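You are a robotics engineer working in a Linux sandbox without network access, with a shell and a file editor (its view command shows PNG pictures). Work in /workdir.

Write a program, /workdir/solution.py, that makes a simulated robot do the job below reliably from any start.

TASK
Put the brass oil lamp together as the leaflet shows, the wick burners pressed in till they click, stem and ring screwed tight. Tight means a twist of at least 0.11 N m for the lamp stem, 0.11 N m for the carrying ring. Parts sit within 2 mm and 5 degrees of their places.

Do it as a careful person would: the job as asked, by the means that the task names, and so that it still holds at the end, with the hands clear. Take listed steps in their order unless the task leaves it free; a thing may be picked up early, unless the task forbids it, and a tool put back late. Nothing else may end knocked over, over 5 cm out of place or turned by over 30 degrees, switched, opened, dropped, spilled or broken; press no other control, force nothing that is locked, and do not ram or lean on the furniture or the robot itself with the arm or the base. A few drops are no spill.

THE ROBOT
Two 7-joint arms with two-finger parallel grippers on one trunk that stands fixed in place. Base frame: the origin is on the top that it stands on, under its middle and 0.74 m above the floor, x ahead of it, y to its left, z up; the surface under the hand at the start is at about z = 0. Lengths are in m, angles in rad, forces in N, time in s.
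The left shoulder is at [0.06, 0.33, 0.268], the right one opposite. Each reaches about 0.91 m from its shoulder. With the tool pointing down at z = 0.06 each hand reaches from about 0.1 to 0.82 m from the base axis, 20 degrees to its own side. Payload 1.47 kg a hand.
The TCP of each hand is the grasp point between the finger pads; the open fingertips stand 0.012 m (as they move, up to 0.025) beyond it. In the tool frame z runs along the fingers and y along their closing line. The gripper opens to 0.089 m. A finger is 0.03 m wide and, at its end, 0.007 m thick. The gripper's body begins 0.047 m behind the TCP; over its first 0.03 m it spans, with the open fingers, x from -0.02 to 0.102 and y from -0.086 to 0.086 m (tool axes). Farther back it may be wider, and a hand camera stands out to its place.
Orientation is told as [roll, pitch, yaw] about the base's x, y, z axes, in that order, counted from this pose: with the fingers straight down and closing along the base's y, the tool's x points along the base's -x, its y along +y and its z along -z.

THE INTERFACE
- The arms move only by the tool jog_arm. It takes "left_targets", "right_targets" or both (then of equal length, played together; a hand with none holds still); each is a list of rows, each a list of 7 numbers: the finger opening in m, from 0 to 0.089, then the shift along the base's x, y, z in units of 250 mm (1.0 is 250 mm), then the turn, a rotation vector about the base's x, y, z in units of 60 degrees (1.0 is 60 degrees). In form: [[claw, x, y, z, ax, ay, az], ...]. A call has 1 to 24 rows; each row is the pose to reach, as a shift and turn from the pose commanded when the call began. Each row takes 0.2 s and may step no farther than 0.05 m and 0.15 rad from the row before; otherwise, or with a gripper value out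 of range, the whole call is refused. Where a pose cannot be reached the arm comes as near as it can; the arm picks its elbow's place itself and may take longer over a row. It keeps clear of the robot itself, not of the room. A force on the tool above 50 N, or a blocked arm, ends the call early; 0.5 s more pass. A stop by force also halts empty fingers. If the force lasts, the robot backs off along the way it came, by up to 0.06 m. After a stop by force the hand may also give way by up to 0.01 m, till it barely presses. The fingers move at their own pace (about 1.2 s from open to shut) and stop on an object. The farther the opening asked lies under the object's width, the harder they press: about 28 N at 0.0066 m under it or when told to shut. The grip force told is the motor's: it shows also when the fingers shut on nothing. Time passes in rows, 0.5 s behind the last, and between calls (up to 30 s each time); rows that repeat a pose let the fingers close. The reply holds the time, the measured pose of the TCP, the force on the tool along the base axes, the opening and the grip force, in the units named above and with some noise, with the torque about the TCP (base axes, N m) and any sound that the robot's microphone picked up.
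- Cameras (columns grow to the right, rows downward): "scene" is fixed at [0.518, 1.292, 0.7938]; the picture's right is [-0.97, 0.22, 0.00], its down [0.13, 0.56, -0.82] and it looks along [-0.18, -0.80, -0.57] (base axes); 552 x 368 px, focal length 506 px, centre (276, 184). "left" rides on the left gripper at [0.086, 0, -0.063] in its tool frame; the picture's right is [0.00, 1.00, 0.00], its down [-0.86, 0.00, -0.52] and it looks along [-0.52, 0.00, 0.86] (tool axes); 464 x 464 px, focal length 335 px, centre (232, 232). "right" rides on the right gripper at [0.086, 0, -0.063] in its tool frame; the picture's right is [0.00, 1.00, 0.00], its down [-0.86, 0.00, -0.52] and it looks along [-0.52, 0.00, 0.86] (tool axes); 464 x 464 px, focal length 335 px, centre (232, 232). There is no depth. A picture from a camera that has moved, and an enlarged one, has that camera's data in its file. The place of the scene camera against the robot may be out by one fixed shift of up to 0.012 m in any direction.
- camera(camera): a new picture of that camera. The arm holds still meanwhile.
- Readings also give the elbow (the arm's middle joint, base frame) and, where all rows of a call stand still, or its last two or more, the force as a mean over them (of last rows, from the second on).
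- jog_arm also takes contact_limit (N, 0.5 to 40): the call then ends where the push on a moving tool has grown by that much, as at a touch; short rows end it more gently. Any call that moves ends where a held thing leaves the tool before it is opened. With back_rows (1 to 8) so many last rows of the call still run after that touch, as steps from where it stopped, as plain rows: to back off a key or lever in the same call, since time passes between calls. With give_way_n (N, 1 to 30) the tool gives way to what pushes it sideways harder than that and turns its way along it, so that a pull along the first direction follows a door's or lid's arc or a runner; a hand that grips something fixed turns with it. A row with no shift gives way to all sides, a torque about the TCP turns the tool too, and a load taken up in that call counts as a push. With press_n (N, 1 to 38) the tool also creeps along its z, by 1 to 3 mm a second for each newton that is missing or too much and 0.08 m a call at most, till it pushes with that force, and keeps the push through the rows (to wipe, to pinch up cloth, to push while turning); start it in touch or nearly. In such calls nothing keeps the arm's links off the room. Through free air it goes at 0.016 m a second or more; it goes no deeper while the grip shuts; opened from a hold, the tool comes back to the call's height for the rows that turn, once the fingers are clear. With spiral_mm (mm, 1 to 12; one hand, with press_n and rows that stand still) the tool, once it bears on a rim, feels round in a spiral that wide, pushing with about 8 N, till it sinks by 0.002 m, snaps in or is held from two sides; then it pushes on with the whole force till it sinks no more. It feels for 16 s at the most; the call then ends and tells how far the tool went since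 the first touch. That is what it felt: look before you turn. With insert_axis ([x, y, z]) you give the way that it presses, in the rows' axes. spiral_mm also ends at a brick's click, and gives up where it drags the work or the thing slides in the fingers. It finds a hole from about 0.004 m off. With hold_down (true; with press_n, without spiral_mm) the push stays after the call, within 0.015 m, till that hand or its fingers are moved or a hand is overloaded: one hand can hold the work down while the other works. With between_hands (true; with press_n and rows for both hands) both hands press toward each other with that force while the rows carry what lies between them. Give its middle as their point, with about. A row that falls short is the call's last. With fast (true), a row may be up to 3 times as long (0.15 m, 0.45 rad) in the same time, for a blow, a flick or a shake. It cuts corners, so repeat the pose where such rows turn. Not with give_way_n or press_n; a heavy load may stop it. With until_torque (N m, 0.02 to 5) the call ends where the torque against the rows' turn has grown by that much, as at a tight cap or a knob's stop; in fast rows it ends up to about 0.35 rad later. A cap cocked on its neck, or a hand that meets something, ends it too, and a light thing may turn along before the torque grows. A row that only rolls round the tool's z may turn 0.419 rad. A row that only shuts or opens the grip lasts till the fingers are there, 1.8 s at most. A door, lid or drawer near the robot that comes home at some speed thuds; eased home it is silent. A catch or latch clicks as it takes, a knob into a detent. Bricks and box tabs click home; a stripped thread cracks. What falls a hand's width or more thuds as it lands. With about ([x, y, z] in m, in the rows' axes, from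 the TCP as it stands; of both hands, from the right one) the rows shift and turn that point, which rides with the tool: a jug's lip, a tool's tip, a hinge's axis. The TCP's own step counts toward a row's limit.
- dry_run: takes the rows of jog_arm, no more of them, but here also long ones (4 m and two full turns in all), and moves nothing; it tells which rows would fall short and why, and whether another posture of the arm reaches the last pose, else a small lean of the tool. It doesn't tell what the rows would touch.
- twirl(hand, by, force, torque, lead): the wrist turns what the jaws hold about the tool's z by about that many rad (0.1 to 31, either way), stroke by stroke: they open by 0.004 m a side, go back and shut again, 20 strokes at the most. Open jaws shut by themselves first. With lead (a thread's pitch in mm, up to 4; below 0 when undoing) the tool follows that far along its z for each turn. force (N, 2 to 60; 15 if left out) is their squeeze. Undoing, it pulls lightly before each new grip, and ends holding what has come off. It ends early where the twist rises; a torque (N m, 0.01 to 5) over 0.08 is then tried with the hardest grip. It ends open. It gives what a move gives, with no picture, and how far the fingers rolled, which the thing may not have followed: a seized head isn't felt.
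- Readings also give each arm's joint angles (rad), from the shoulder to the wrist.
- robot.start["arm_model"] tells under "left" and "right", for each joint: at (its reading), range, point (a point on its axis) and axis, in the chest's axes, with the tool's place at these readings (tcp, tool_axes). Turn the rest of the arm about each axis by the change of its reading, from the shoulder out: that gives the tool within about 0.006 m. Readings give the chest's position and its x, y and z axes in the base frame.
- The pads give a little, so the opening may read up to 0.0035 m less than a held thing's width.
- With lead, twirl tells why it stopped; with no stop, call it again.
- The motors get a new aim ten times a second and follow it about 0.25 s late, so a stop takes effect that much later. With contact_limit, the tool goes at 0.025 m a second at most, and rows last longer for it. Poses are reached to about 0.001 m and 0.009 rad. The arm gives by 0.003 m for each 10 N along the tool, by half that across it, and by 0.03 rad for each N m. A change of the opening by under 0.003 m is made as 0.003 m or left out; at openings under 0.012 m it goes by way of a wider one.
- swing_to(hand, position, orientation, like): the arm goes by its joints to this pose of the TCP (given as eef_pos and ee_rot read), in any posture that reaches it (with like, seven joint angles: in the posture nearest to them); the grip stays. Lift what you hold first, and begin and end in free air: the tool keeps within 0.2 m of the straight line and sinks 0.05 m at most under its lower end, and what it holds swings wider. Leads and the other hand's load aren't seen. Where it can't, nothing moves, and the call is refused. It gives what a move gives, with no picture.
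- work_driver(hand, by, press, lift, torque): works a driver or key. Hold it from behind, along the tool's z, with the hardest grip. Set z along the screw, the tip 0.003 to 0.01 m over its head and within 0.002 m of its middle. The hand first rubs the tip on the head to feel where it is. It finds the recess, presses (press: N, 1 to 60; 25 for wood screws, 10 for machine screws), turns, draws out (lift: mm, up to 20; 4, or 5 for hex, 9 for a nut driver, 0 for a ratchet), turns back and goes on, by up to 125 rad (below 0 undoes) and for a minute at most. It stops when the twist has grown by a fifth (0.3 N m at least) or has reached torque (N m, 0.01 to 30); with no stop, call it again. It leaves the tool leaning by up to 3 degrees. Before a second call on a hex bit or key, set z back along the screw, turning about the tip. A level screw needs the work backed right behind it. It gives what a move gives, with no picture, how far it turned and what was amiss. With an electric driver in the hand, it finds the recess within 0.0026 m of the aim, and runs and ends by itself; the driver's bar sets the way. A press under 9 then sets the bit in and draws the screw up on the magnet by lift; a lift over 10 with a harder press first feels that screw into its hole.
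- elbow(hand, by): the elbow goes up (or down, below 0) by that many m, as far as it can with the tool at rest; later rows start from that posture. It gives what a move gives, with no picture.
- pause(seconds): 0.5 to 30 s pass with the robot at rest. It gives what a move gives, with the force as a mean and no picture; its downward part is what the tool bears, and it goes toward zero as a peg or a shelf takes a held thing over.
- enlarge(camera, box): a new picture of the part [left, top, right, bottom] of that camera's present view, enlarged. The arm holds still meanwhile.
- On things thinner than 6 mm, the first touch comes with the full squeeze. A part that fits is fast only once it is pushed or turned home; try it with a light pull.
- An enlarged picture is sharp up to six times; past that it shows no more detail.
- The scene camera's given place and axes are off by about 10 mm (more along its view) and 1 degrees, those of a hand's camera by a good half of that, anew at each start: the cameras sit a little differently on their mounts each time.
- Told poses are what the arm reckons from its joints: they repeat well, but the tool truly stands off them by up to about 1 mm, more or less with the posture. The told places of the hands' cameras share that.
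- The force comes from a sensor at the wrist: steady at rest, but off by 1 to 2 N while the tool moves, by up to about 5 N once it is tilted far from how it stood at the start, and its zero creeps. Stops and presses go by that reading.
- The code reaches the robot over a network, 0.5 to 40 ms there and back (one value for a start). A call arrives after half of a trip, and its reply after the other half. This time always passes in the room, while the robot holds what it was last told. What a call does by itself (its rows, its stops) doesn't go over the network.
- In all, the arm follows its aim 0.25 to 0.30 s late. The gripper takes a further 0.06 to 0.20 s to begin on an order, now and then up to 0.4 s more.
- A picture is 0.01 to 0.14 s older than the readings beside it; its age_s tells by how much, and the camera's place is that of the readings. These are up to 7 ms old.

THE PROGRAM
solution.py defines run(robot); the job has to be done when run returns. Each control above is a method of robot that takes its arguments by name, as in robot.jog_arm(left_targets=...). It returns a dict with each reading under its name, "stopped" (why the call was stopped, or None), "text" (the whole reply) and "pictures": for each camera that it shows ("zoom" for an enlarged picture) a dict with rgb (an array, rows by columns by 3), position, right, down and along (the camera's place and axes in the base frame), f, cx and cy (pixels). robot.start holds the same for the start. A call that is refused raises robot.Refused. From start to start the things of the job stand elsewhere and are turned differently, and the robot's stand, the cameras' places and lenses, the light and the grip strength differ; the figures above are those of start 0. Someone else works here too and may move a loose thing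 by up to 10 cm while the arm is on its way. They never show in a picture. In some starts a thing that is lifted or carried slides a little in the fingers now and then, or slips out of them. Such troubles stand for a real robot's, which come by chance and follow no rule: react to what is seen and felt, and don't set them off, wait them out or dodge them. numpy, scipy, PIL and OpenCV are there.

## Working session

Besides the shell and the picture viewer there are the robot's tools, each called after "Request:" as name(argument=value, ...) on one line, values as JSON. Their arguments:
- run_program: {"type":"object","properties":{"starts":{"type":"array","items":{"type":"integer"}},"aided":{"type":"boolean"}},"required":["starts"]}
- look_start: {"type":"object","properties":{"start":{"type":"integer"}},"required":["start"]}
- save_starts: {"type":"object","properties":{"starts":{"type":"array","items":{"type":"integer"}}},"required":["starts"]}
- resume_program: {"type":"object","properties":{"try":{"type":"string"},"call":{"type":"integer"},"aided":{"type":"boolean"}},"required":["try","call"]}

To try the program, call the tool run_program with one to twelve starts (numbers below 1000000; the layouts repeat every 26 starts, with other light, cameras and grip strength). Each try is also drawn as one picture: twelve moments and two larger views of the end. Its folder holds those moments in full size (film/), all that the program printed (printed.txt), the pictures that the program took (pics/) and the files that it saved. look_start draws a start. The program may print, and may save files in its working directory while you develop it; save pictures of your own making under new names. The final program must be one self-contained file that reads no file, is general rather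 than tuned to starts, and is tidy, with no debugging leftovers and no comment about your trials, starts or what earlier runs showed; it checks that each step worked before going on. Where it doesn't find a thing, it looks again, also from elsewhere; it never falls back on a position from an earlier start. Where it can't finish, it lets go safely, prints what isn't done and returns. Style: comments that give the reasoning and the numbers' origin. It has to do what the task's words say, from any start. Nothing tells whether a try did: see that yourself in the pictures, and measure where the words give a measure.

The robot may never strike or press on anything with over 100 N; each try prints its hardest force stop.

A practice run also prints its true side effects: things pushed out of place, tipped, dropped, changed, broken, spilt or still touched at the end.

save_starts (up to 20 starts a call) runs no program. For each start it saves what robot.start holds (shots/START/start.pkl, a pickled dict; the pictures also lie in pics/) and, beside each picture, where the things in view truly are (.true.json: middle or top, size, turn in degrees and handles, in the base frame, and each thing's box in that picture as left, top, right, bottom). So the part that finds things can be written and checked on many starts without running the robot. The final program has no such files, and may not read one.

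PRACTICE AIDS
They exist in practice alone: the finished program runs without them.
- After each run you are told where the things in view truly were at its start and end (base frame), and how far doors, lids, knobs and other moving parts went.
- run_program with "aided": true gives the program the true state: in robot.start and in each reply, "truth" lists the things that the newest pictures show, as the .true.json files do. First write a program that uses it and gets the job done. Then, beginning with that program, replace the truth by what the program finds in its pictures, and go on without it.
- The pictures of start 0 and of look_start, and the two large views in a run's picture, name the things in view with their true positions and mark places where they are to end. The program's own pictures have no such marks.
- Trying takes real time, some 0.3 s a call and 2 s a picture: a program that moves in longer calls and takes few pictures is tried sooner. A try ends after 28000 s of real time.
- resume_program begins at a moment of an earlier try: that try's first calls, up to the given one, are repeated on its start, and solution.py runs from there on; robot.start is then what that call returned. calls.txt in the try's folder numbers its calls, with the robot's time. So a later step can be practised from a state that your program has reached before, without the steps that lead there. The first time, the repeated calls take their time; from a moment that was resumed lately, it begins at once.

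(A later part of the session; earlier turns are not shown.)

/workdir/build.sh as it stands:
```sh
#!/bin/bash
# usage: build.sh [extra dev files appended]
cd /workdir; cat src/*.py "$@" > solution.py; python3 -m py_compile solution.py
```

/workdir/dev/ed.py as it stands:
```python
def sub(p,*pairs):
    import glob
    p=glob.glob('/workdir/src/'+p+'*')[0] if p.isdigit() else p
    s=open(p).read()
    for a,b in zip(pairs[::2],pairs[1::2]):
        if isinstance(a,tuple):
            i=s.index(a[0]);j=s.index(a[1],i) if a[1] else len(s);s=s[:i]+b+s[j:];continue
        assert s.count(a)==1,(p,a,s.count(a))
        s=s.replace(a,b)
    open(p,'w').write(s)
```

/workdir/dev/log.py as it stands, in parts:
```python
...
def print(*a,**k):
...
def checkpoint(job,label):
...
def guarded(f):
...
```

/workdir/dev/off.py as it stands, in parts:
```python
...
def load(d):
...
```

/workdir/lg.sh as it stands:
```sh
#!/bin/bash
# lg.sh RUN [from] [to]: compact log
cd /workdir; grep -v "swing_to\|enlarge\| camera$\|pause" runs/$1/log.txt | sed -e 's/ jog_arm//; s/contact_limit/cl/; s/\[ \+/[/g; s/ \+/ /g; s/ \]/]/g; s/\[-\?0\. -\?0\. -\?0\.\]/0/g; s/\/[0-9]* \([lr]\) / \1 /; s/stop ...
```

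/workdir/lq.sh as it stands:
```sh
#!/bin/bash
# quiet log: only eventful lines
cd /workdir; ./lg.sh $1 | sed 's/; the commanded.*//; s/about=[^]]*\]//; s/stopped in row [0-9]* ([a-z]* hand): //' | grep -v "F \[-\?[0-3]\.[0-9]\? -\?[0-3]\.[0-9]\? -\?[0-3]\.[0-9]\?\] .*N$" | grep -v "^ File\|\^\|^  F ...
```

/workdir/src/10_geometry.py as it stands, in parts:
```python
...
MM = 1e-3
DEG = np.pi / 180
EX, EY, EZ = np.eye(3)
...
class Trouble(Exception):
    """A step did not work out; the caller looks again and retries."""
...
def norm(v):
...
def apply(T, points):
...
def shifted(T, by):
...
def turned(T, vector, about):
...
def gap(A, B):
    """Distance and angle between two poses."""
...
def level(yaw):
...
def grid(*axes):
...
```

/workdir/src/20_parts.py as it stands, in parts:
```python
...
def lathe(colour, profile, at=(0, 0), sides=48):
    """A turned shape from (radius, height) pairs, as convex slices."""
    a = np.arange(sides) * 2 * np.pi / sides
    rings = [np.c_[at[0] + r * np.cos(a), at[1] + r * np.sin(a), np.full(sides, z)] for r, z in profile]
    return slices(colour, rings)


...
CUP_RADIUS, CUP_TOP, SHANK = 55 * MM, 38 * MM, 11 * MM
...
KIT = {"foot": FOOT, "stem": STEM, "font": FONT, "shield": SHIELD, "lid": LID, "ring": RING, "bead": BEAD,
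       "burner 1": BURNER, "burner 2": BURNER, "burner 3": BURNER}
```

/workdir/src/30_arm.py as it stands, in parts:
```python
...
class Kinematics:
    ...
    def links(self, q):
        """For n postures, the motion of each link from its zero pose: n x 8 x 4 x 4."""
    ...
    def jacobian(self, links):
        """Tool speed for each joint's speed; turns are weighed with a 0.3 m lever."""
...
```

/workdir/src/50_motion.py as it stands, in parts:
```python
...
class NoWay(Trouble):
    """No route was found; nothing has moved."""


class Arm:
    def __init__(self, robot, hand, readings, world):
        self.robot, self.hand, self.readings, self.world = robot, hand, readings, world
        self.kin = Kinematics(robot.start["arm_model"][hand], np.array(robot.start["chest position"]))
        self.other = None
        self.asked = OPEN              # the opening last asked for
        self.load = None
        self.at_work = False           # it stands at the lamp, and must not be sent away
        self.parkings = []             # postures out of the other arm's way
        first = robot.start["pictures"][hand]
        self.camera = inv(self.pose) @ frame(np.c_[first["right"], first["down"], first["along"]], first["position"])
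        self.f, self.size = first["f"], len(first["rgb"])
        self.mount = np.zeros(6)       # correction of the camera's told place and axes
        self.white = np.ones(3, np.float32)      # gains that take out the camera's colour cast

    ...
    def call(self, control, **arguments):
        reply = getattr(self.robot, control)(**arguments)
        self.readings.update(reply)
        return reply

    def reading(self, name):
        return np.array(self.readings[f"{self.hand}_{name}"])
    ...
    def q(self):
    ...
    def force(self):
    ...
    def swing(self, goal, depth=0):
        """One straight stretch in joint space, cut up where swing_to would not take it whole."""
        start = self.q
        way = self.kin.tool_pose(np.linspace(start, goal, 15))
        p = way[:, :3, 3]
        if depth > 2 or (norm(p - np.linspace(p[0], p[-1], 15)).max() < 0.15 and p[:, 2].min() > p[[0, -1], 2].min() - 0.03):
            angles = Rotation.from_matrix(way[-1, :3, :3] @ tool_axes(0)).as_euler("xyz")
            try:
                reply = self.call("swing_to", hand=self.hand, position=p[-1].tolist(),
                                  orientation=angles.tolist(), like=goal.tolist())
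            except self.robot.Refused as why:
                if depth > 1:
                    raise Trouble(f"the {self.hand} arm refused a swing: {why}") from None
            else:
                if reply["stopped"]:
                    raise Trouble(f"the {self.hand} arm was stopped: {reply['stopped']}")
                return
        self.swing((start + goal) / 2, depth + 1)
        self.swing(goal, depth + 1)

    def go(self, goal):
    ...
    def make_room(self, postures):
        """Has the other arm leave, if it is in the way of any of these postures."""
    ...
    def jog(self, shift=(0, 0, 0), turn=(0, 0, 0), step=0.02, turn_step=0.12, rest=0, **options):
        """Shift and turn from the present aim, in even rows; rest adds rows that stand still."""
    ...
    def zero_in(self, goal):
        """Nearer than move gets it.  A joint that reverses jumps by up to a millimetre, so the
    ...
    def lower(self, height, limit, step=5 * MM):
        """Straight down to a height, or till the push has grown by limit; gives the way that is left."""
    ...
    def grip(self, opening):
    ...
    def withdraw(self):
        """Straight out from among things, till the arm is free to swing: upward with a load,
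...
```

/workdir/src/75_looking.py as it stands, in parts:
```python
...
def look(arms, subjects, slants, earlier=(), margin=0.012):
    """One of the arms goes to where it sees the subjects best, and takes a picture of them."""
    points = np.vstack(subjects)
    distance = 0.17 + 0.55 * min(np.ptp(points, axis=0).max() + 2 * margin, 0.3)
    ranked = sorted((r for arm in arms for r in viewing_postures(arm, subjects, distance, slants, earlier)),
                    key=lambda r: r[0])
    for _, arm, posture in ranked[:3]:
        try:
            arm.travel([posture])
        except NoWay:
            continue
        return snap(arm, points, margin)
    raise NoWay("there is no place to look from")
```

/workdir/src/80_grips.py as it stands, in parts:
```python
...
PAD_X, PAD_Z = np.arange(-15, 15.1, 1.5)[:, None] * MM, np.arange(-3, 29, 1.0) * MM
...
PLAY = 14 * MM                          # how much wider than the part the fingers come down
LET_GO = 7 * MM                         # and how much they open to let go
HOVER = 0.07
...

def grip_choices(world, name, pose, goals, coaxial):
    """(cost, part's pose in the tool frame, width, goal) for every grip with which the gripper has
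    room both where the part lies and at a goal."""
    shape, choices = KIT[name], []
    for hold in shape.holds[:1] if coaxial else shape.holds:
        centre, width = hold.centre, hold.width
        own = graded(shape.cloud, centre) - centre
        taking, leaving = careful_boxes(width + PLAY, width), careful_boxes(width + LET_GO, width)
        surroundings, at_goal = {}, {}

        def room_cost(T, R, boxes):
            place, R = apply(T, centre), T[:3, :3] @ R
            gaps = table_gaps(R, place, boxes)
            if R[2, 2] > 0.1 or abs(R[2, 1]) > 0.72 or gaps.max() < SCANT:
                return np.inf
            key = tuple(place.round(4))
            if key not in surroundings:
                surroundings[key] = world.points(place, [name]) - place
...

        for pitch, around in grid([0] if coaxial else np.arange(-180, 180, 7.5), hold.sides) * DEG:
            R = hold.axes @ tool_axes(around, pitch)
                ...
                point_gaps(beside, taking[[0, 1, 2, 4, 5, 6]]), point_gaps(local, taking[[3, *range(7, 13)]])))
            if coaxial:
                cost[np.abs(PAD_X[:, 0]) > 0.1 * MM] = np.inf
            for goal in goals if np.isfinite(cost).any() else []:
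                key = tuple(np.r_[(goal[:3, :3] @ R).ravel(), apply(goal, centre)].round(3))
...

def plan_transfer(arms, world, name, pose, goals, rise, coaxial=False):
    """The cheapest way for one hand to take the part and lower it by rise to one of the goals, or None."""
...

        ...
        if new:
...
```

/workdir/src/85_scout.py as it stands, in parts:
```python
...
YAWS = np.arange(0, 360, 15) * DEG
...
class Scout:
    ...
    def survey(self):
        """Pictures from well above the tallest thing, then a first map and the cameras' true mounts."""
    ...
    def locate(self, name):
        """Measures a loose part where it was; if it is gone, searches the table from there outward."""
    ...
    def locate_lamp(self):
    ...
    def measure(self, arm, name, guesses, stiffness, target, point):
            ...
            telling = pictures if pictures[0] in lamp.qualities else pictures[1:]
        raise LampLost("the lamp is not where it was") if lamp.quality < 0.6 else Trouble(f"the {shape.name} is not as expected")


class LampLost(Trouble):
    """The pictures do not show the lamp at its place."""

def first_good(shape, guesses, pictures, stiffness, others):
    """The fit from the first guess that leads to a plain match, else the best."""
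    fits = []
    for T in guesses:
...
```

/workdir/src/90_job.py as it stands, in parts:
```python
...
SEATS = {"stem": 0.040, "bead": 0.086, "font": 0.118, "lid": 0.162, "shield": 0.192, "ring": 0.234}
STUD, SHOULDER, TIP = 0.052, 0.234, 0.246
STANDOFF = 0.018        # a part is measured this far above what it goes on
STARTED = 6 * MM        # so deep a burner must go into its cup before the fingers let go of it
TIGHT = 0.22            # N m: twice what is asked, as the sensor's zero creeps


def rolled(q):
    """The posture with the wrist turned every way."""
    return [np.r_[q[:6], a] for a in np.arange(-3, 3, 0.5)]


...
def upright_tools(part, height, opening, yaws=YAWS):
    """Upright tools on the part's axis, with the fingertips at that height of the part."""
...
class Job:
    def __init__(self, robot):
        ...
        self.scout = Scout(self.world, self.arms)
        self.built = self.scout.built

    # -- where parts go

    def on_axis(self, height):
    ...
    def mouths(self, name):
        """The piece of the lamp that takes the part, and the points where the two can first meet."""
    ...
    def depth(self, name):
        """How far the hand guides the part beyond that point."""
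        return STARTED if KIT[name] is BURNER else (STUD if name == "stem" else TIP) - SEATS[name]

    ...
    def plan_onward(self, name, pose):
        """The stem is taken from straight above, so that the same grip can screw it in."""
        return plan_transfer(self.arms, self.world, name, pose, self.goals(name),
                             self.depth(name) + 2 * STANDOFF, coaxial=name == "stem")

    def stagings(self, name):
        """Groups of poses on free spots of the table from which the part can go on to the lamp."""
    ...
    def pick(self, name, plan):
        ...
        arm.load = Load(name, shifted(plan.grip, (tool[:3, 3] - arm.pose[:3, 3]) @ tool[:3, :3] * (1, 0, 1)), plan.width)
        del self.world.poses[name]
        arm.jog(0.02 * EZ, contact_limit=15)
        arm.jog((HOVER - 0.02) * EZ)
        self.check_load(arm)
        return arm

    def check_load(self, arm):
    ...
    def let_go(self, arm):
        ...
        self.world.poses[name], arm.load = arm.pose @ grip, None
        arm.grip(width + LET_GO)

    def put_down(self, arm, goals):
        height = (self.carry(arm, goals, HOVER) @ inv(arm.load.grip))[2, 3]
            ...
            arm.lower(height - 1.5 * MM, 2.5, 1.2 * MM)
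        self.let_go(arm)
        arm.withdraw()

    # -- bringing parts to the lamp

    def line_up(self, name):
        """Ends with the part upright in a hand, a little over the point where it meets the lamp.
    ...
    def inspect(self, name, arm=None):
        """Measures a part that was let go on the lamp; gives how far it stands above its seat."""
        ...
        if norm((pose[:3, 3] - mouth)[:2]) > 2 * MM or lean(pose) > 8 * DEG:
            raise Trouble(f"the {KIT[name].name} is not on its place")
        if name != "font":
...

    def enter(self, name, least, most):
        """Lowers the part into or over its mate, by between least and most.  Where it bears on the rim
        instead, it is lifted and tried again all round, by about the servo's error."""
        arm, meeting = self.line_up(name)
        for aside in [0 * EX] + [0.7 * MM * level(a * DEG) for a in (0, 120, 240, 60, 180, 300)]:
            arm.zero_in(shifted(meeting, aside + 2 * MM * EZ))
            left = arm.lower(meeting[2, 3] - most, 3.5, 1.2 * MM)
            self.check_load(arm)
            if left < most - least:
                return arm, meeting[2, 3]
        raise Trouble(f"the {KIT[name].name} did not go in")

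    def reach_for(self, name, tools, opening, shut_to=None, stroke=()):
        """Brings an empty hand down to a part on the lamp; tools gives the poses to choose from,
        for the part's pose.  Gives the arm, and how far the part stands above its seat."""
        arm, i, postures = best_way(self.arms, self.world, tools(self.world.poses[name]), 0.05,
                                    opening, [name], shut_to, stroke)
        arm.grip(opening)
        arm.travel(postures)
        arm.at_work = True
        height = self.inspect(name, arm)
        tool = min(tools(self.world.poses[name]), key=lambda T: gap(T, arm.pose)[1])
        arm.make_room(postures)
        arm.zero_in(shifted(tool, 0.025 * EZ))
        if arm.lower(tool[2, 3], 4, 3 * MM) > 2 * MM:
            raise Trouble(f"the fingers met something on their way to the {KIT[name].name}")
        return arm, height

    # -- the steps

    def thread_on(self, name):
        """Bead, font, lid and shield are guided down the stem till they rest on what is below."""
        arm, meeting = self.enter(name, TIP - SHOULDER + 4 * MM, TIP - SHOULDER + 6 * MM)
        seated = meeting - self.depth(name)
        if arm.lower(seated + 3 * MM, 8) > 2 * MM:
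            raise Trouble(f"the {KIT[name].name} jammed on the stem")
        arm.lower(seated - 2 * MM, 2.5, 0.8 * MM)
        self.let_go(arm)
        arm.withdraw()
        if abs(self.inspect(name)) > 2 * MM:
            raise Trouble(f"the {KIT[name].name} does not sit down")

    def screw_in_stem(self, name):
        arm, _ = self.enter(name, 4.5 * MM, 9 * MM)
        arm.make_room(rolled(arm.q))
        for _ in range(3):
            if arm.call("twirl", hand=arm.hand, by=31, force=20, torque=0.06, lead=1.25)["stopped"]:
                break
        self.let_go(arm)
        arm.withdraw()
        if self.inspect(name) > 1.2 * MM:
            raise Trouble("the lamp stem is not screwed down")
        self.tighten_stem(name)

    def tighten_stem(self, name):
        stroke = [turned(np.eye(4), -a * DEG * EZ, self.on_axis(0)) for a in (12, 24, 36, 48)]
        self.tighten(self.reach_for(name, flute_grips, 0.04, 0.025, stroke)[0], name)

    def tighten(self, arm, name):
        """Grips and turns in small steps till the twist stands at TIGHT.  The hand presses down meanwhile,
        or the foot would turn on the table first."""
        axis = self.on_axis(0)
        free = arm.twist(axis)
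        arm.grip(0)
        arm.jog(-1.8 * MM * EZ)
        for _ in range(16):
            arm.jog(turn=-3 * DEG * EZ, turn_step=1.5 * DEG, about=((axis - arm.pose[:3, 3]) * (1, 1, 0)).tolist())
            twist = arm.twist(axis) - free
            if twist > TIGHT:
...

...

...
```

```bash
cd /workdir && grep -h dict_keys runs/019_start23/log.txt | cut -c1-600; python3 - <<'EOF'
exec(open('dev/ed.py').read())
sub('50','''        self.readings.update(reply)
''','''        self.readings.update(reply)
        self.clicks += any(word in str(reply.get("heard")) for word in ("click", "snap"))
''','''        self.load = None
''','''        self.load = None
        self.clicks = 0                # heard during this arm's moves
''')
sub('90',
('TIGHT = 0.22','\n\n\ndef rolled'),'''PITCH = {"stem": 1.25 * MM, "ring": 1.0 * MM}       # M8 and M6
TIGHT = {"stem": 0.21, "ring": 0.28}                # N m: well over the 0.11 asked, as a reading may be 0.05 off
HARDEST_PRESS = 42      # N: push fits take up to 35, and the arm stops itself at 50
ATTEMPTS = 8''',
'''STARTED = 6 * MM        # so deep a burner must go into its cup before the fingers let go of it
''','',
'''        """How far the hand guides the part beyond that point."""
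        return STARTED if''','''        """How far the part goes beyond that point."""
        return SHANK if''',
'''        self.built = self.scout.built
''','''        self.built = self.scout.built
        self.taken_from = None         # where the part in the hand lay
''',
'''        """The stem is taken from straight above, so that the same grip can screw it in."""
        return plan_transfer(self.arms, self.world, name, pose, self.goals(name),
                             self.depth(name) + 2 * STANDOFF, coaxial=name == "stem")
''','''        return plan_transfer(self.arms, self.world, name, pose, self.goals(name), self.depth(name) + 2 * STANDOFF)
''',
'''        del self.world.poses[name]
        arm.jog(0.02 * EZ, contact_limit=15)
        arm.jog((HOVER - 0.02) * EZ)
''','''        self.taken_from = self.world.poses.pop(name)
        arm.jog(0.02 * EZ, contact_limit=15)
        arm.withdraw()
''',
('    def enter(self','    def reach_for'),'''    def enter(self, name, least, most):
        """Lowers the part into or over its mate, by between least and most.  Where it bears on an edge
        instead, it is lifted off and tried again all round, within the arm's error.
        Gives the arm, and the tool's height at which the two met."""
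        arm, meeting = self.line_up(name)
        height = 2 * MM
        for radius, angle in [(0, 0), (0, 0), *grid((0.6, 1.1), (0, 120, 240, 60, 180, 300))]:
            arm.zero_in(shifted(meeting, radius * MM * level(angle * DEG) + height * EZ))
            left = arm.lower(meeting[2, 3] - most, 3, MM)
            self.check_load(arm)
            if left < most - least:
                return arm, meeting[2, 3]
            height = left - most + 2.5 * MM
        raise Trouble(f"the {KIT[name].name} did not go in")

    def is_started(self, name):
        """Whether an earlier attempt left the part on the lamp, or it fell into place."""
        pose = self.world.poses.get(name)
        if pose is None or min(norm((pose[:3, 3] - mouth)[:2]) for mouth in self.mouths(name)[1]) > 5 * MM:
            return False
        with suppress(Misplaced):
            self.inspect(name)
            return True
        return False

''',
('    # -- the steps',None),'''    # -- the steps

    def thread_on(self, name):
        """Bead, font, lid and shield are guided down the stem till they rest on what is below."""
        if self.is_started(name) and self.sits(name):
            return
        if name == "shield" and len(self.scout.free_arms) == 2:
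            self.inspect("font")       # for the way its spouts point
        arm, meeting = self.enter(name, TIP - SHOULDER + 4 * MM, TIP - SHOULDER + 6 * MM)
        seated = meeting - self.depth(name)
        if arm.lower(seated + 4 * MM, 8) > 2 * MM:
            raise Trouble(f"the {KIT[name].name} jammed on the stem")
        arm.lower(seated - 2 * MM, 2.5, 0.8 * MM)
        self.let_go(arm)
        self.inspect(name)
        if not self.sits(name):
            raise Trouble(f"the {KIT[name].name} does not sit right")

    def sits(self, name):
        """By its last measured pose.  A part that hangs on an edge stands at least 6 mm too high."""
        pose = self.world.poses[name]
        facing = name != "shield" or min(gap(goal, pose)[1] for goal in self.goals(name)) < 3.5 * DEG
        return facing and abs(pose[2, 3] - SEATS[name]) < 3 * MM

    def press_in(self, name):
        """A burner drops into its cup but for the last millimetre.  Then the fingertips push on its
        shoulder, either side of the wick, till it clicks."""
        if not self.is_started(name):
            self.let_go(self.enter(name, SHANK - 4 * MM, SHANK)[0])
        arm, _ = self.reach_for(name, lambda burner: upright_tools(burner, 0.027, 0.0095), 0.0095)
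        free, clicks = arm.force()[2], arm.clicks
        arm.lower(arm.pose[2, 3] - 7 * MM, 2, 0.8 * MM)
        touch = arm.pose
        for _ in range(24):
            arm.jog(-1.5 * MM * EZ, rest=2)
            push = arm.reading("mean force")[2] - free
            if arm.clicks > clicks or push > HARDEST_PRESS or gap(arm.pose, touch)[0] > 8 * MM:
                break
        arm.jog(0.04 * EZ, step=3 * MM)
        arm.withdraw()
        # One that stays silent under the hardest push, and stands flush, had clicked before.
        if self.inspect(name) > (1.2 if arm.clicks > clicks else 0.6 if push > HARDEST_PRESS else -9) * MM:
            raise Trouble("the wick burner has not clicked home")

    def run_down(self, name, height, speed):
        """Sets the stem or ring on its thread, takes it from above with the fingertips at that height,
        and turns it by half turns till it stiffens.  Gives the arm, its open fingers round the part."""
        if not self.is_started(name):
            self.let_go(self.enter(name, 4.5 * MM, 10 * MM)[0])
        yaws = YAWS[::12] if name == "ring" else YAWS
        arm, _ = self.reach_for(name, lambda part: upright_tools(part, height, 0.008, yaws), 0.03, 0.008)
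        arm.make_room(rolled(arm.q))
        clockwise = -np.sign(arm.kin.jacobian(arm.kin.links(arm.q))[0, 5, 6])
        for _ in range(12):            # either thread is four turns long
            stroke = np.pi / 2 - clockwise * arm.q[6]
            if stroke > 0:
                arm.grip(0)
                if abs(arm.width - 0.008) > 3 * MM:
                    raise Trouble(f"the fingers closed to {arm.width / MM:.0f} mm on the {KIT[name].name}")
                if arm.jog(-PITCH[name] * stroke / (2 * np.pi) * EZ, -stroke * EZ, turn_step=speed, until_torque=0.08)["stopped"]:
                    break
            arm.grip(0.056 if name == "ring" else 0.02)       # wide enough to pass round the ring's loop
            arm.jog(turn=np.pi * EZ, turn_step=0.4)
        arm.grip(0.02)
        return arm

    def tighten(self, arm, name):
        """Grips and turns in small steps till the twist stands at TIGHT.  The hand presses down with
        some 5 N meanwhile, so that the foot does not turn on the table.  Tells whether it got there."""
        axis = self.on_axis(0)
        free = arm.twist(axis)
        arm.grip(0)
        arm.jog(-2 * MM * EZ)
        turned_by, twist = 0, 0
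        while turned_by < LAST_TURN and twist < TIGHT[name]:
            step = (3 if twist < 0.12 else 1.5) * DEG
            arm.jog(turn=-step * EZ, turn_step=1.5 * DEG, about=((axis - arm.pose[:3, 3]) * (1, 1, 0)).tolist())
            turned_by, twist = turned_by + step, arm.twist(axis) - free
        arm.grip(arm.width + PLAY)
        arm.withdraw()
        return twist >= TIGHT[name]

    def screw_in_stem(self, name):
        """The pads slip on the thin rod at 0.1 N m, so the last twist is given on the fluted part."""
        self.run_down(name, 0.168, 0.3).withdraw()
        if self.inspect(name) > 1.2 * MM:
            raise Trouble("the lamp stem is not screwed down")
        stroke = [turned(np.eye(4), -a * EZ, self.on_axis(0)) for a in np.linspace(0, LAST_TURN, 5)[1:]]
        if not self.tighten(self.reach_for(name, flute_grips, 0.04, 0.025, stroke)[0], name):
            raise Trouble("the lamp stem is not tight")

    def screw_on_ring(self, name):
        if not self.tighten(self.run_down(name, 0.042, 0.1), name):
            raise Trouble("the carrying ring is not tight")
        if self.inspect(name) > 2.5 * MM:
            raise Trouble("the carrying ring is not screwed down")

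    # -- the whole job

    def set_aside(self, arm):
        """Puts the load on a free spot of the table, else back where it lay."""
        for goals in [*self.stagings(arm.load.name), [self.taken_from]]:
            with suppress(NoWay):
                return self.put_down(arm, goals)

    def free_hands(self):
        """After trouble: notes a lost part, lets go of anything that is not carried, and backs off."""
        for arm in self.arms:
            if arm.load and not arm.holding:
                (name, grip, _), arm.load = arm.load, None
                self.scout.last_seen[name] = place = apply(arm.pose, grip[:3, 3])
                seat = min(self.goals(name), key=lambda goal: gap(goal, arm.pose @ grip))
                if norm((seat[:3, 3] - place)[:2]) < 0.02:
                    self.world.poses[name] = seat
            if not arm.load and arm.reading("finger_force") > 5:
                arm.grip(arm.width + PLAY)
            arm.withdraw()

    def mount(self, name, step):
        """Tries a step till it works.  Every second failure, the table is looked over afresh."""
        trouble = None
        for attempt in range(ATTEMPTS):
            try:
                if trouble:
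                    self.free_hands()
                    if isinstance(trouble, LampLost) or attempt % 2 == 0:
                        self.scout.locate_lamp()
                    if attempt % 2 == 0:
                        self.start_afresh(name)
                step(name)
                self.built.append(name)
                return
            except Trouble as error:
                trouble = error
                print(f"{name}: {trouble}")
        raise trouble

    def start_afresh(self, name):
        for other in KIT:
            if other != name and other not in self.built:
                with suppress(Trouble):
                    self.scout.locate(other)
        for arm in self.arms:
            if arm.load:
                self.set_aside(arm)

    def assemble(self):
        self.scout.survey()
        for name, step in (("stem", self.screw_in_stem), ("bead", self.thread_on), ("font", self.thread_on),
                           ("burner 1", self.press_in), ("burner 2", self.press_in), ("burner 3", self.press_in),
                           ("lid", self.thread_on), ("shield", self.thread_on), ("ring", self.screw_on_ring)):
            self.mount(name, step)

    def stand_clear(self):
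        self.free_hands()
        for arm in self.arms:
            if arm.load:
                self.set_aside(arm)
        for arm in self.arms:
            if arm.parkings:
                with suppress(NoWay):
                    arm.go(arm.parkings[0])


def run(robot):
    job = Job(robot)
    try:
        job.assemble()
        print("The lamp is assembled.")
    except Trouble as trouble:
        print(f"Stopped, because {trouble}.  Not mounted: {', '.join(n for n in KIT if n not in job.built)}.")
    with suppress(Trouble):
        job.stand_clear()
''',
'''        arm.grip(width + LET_GO)
''','''        arm.grip(width + LET_GO)
        arm.withdraw()
''','''        self.let_go(arm)
        arm.withdraw()

    # -- bringing''','''        self.let_go(arm)

    # -- bringing''',
'raise Trouble(f"the {KIT[name].name} is not on its place")','raise Misplaced(f"the {KIT[name].name} is not on its place")',
'''        for the part's pose.  Gives the arm, and how far the part stands above its seat."""''','''        for the part's pose.  Gives the arm."""''',
'height = self.inspect(name, arm)','self.inspect(name, arm)','        return arm, height\n','        return arm\n',
'arm, _ = self.reach_for(name, lambda b','arm = self.reach_for(name, lambda b','arm, _ = self.reach_for(name, lambda p','arm = self.reach_for(name, lambda p','0.025, stroke)[0], name)','0.025, stroke), name)')
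sub('85','''        raise LampLost("the lamp is not where it was") if lamp.quality < 0.6 else Trouble(f"the {shape.name} is not as expected")
''','''        if lamp.quality < 0.6:
            raise LampLost("the lamp is not where it was")
        raise Misplaced(f"the {shape.name} is not as expected")
''','''

def first_good(''','''

class Misplaced(Trouble):
    """They show the lamp, but not the part as it should be."""


def first_good(''')
sub('80','def grip_choices(world, name, pose, goals, coaxial):','def grip_choices(world, name, pose, goals):','shape.holds[:1] if coaxial else shape.holds','shape.holds',
'[0] if coaxial else np.arange','np.arange','''            if coaxial:
                cost[np.abs(PAD_X[:, 0]) > 0.1 * MM] = np.inf
''','',', rise, coaxial=False)',', rise)','grip_choices(world, name, pose, goals, coaxial)','grip_choices(world, name, pose, goals)')
sub('50','''        reply = getattr(self.robot, control)(**arguments)
''','''        try:
            reply = getattr(self.robot, control)(**arguments)
        except self.robot.Refused as why:
            raise NoWay(f"the {self.hand} arm refused {control}: {why}") from None
''','''            except self.robot.Refused as why:
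                if depth > 1:
                    raise Trouble(f"the {self.hand} arm refused a swing: {why}") from None
''','''            except NoWay:
                if depth > 1:
                    raise
''','"""No route was found; nothing has moved."""','"""No route was found, or a move was refused; the arm stands in free air."""')
EOF
cat > dev/full.py <<'EOF'
_mount=Job.mount
def _lmount(self,name,step):
    checkpoint(self,'before '+name);_mount(self,name,step)
Job.mount=_lmount
_fh=Job.free_hands
def _lfh(self):
    _fh(self);checkpoint(self,'freed')
Job.free_hands=_lfh
run=guarded(run)
EOF
./build.sh dev/log.py dev/full.py
```

```text
dict_keys(['stopped', 'text', 'clock', 'left_eef_pos', 'left_ee_rot', 'left_ft_force', 'left_mean force', 'left_moment', 'left_grip_width', 'left_finger_force', 'left_joint angles', 'left_elbow', 'right_eef_pos', 'right_ee_rot', 'right_ft_force', 'right_mean force', 'right_moment', 'right_grip_width', 'right_finger_force', 'right_joint angles', 'right_elbow', "left joints allow a turn about the tool's z of", 'chest position', 'chest axes', 'heard', 'truth', 'pictures']) snap
```

Request:
run_program(starts=[31,28,32,37])

```text
start 31: the program ran to its end; ended at 256 s after 149 calls; force stops 0; side effects: none; picture: runs/022_start31/film.png
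truly, at the start (base frame, m): lamp foot middle [0.24, 0.185, 0.026], turned -95.0 degrees; glazed bead middle [0.269, 0.599, 0.016], turned 131.0 degrees; oil font middle [0.13, -0.14, 0.025], turned 95.0 degrees; font lid middle [0.398, 0.408, 0.015], turned -124.0 degrees; light shield middle [0.096, 0.135, 0.02], turned 174.0 degrees; lamp stem middle [0.26, 0.485, 0.113], turned -90.0 degrees; wick burner middle [0.109, 0.075, 0.007], turned 121.0 degrees; wick burner middle [0.379, -0.184, 0.007], turned 2.0 degrees; carrying ring middle [0.273, -0.076, 0.022], turned 70.0 degrees; leaflet middle [0.487, 0.098, 0.133], turned -90.0 degrees
truly, at the end (base frame, m): lamp foot middle [0.24, 0.184, 0.026], turned -95.0 degrees; glazed bead middle [0.269, 0.599, 0.016], turned 131.0 degrees; oil font middle [0.13, -0.14, 0.025], turned 95.0 degrees; font lid middle [0.398, 0.408, 0.015], turned -124.0 degrees; light shield middle [0.096, 0.135, 0.02], turned 174.0 degrees; lamp stem middle [0.24, 0.184, 0.143], turned -114.0 degrees; wick burner middle [0.109, 0.075, 0.007], turned 121.0 degrees; wick burner middle [0.347, 0.156, 0.007], turned 178.0 degrees; wick burner middle [0.379, -0.184, 0.007], turned 2.0 degrees; carrying ring middle [0.273, -0.076, 0.022], turned 70.0 degrees; leaflet middle [0.487, 0.098, 0.133], turned -90.0 degrees
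FAILED  EZ, self.on_axis(0)) for a in np.linspace(0, LAST_TURN, 5)[1:]]
                                                                                  ^^^^^^^^^
NameError: name 'LAST_TURN' is not defined

start 28: the program ran to its end; ended at 248 s after 137 calls; force stops 0; side effects: none; picture: runs/022_start28/film.png
truly, at the start (base frame, m): lamp foot middle [0.282, -0.065, 0.026], turned -83.0 degrees; glazed bead middle [0.281, 0.096, 0.026], turned -109.0 degrees; oil font middle [0.425, -0.359, 0.025], turned 90.0 degrees; font lid middle [0.296, 0.293, 0.015], turned 102.0 degrees; light shield middle [0.117, 0.156, 0.02], turned 67.0 degrees; lamp stem middle [0.31, 0.185, 0.113], turned -90.0 degrees; wick burner middle [0.444, -0.109, 0.007], turned 64.0 degrees; wick burner middle [0.218, -0.504, 0.007], turned -130.0 degrees; wick burner middle [0.156, -0.105, 0.007], turned 84.0 degrees; carrying ring middle [0.318, -0.328, 0.022], turned 115.0 degrees; leaflet middle [0.617, -0.172, 0.133], turned -90.0 degrees
truly, at the end (base frame, m): lamp foot middle [0.282, -0.065, 0.026], turned -83.0 degrees; glazed bead middle [0.281, 0.096, 0.026], turned -109.0 degrees; oil font middle [0.425, -0.359, 0.025], turned 90.0 degrees; font lid middle [0.296, 0.293, 0.015], turned 102.0 degrees; light shield middle [0.117, 0.156, 0.02], turned 67.0 degrees; lamp stem middle [0.282, -0.065, 0.143], turned -74.0 degrees; wick burner middle [0.444, -0.109, 0.007], turned 64.0 degrees; wick burner middle [0.156, -0.105, 0.007], turned 84.0 degrees; carrying ring middle [0.318, -0.328, 0.022], turned 115.0 degrees; leaflet middle [0.617, -0.172, 0.133], turned -90.0 degrees
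FAILED  EZ, self.on_axis(0)) for a in np.linspace(0, LAST_TURN, 5)[1:]]
                                                                                  ^^^^^^^^^
NameError: name 'LAST_TURN' is not defined

start 32: the program ran to its end; ended at 289 s after 165 calls; force stops 0; side effects: none; picture: runs/022_start32/film.png
truly, at the start (base frame, m): lamp foot middle [0.242, 0.317, 0.026], turned -120.0 degrees; glazed bead middle [0.485, 0.179, 0.016], turned 31.0 degrees; oil font middle [0.293, -0.007, 0.025], turned 32.0 degrees; font lid middle [0.282, 0.448, 0.015], turned -41.0 degrees; light shield middle [0.667, 0.389, 0.02], turned 75.0 degrees; lamp stem middle [0.562, 0.407, 0.113], turned -135.0 degrees; wick burner middle [0.402, 0.229, 0.007], turned -85.0 degrees; wick burner middle [0.149, -0.161, 0.007], turned -42.0 degrees; carrying ring middle [0.244, 0.084, 0.022], turned 64.0 degrees; leaflet middle [0.59, 0.007, 0.133], turned -136.0 degrees
truly, at the end (base frame, m): lamp foot middle [0.241, 0.318, 0.026], turned -127.0 degrees; glazed bead middle [0.485, 0.179, 0.016], turned 31.0 degrees; oil font middle [0.293, -0.007, 0.025], turned 32.0 degrees; font lid middle [0.282, 0.448, 0.015], turned -41.0 degrees; light shield middle [0.667, 0.389, 0.02], turned 75.0 degrees; lamp stem middle [0.241, 0.318, 0.143], turned 178.0 degrees; wick burner middle [0.402, 0.229, 0.007], turned -85.0 degrees; wick burner middle [0.149, -0.161, 0.007], turned -42.0 degrees; wick burner middle [0.069, 0.142, 0.007], turned 7.0 degrees; carrying ring middle [0.244, 0.084, 0.022], turned 64.0 degrees; leaflet middle [0.59, 0.007, 0.133], turned -136.0 degrees
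FAILED  EZ, self.on_axis(0)) for a in np.linspace(0, LAST_TURN, 5)[1:]]
                                                                                  ^^^^^^^^^
NameError: name 'LAST_TURN' is not defined

start 37: the program ran to its end; ended at 252 s after 136 calls; force stops 0; side effects: none; picture: runs/022_start37/film.png
truly, at the start (base frame, m): lamp foot middle [0.352, 0.239, 0.026], turned -65.0 degrees; glazed bead middle [0.243, 0.389, 0.016], turned 162.0 degrees; oil font middle [0.093, -0.102, 0.025], turned -56.0 degrees; font lid middle [0.458, 0.142, 0.015], turned 21.0 degrees; light shield middle [0.544, 0.259, 0.02], turned 140.0 degrees; lamp stem middle [0.562, 0.407, 0.113], turned -135.0 degrees; wick burner middle [0.349, 0.049, 0.007], turned -10.0 degrees; wick burner middle [0.386, 0.101, 0.007], turned 7.0 degrees; carrying ring middle [0.203, 0.217, 0.006], turned 119.0 degrees; leaflet middle [0.623, 0.066, 0.133], turned -142.0 degrees
truly, at the end (base frame, m): lamp foot middle [0.352, 0.238, 0.026], turned -64.0 degrees; glazed bead middle [0.243, 0.389, 0.016], turned 162.0 degrees; oil font middle [0.093, -0.102, 0.025], turned -56.0 degrees; font lid middle [0.458, 0.142, 0.015], turned 21.0 degrees; light shield middle [0.544, 0.259, 0.02], turned 140.0 degrees; lamp stem middle [0.352, 0.238, 0.143], turned -141.0 degrees; wick burner middle [0.349, 0.049, 0.007], turned -10.0 degrees; wick burner middle [0.386, 0.101, 0.007], turned 7.0 degrees; wick burner middle [0.033, 0.151, 0.007], turned 6.0 degrees; carrying ring middle [0.203, 0.217, 0.006], turned 119.0 degrees; leaflet middle [0.623, 0.066, 0.133], turned -142.0 degrees
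FAILED  EZ, self.on_axis(0)) for a in np.linspace(0, LAST_TURN, 5)[1:]]
                                                                                  ^^^^^^^^^
NameError: name 'LAST_TURN' is not defined
```

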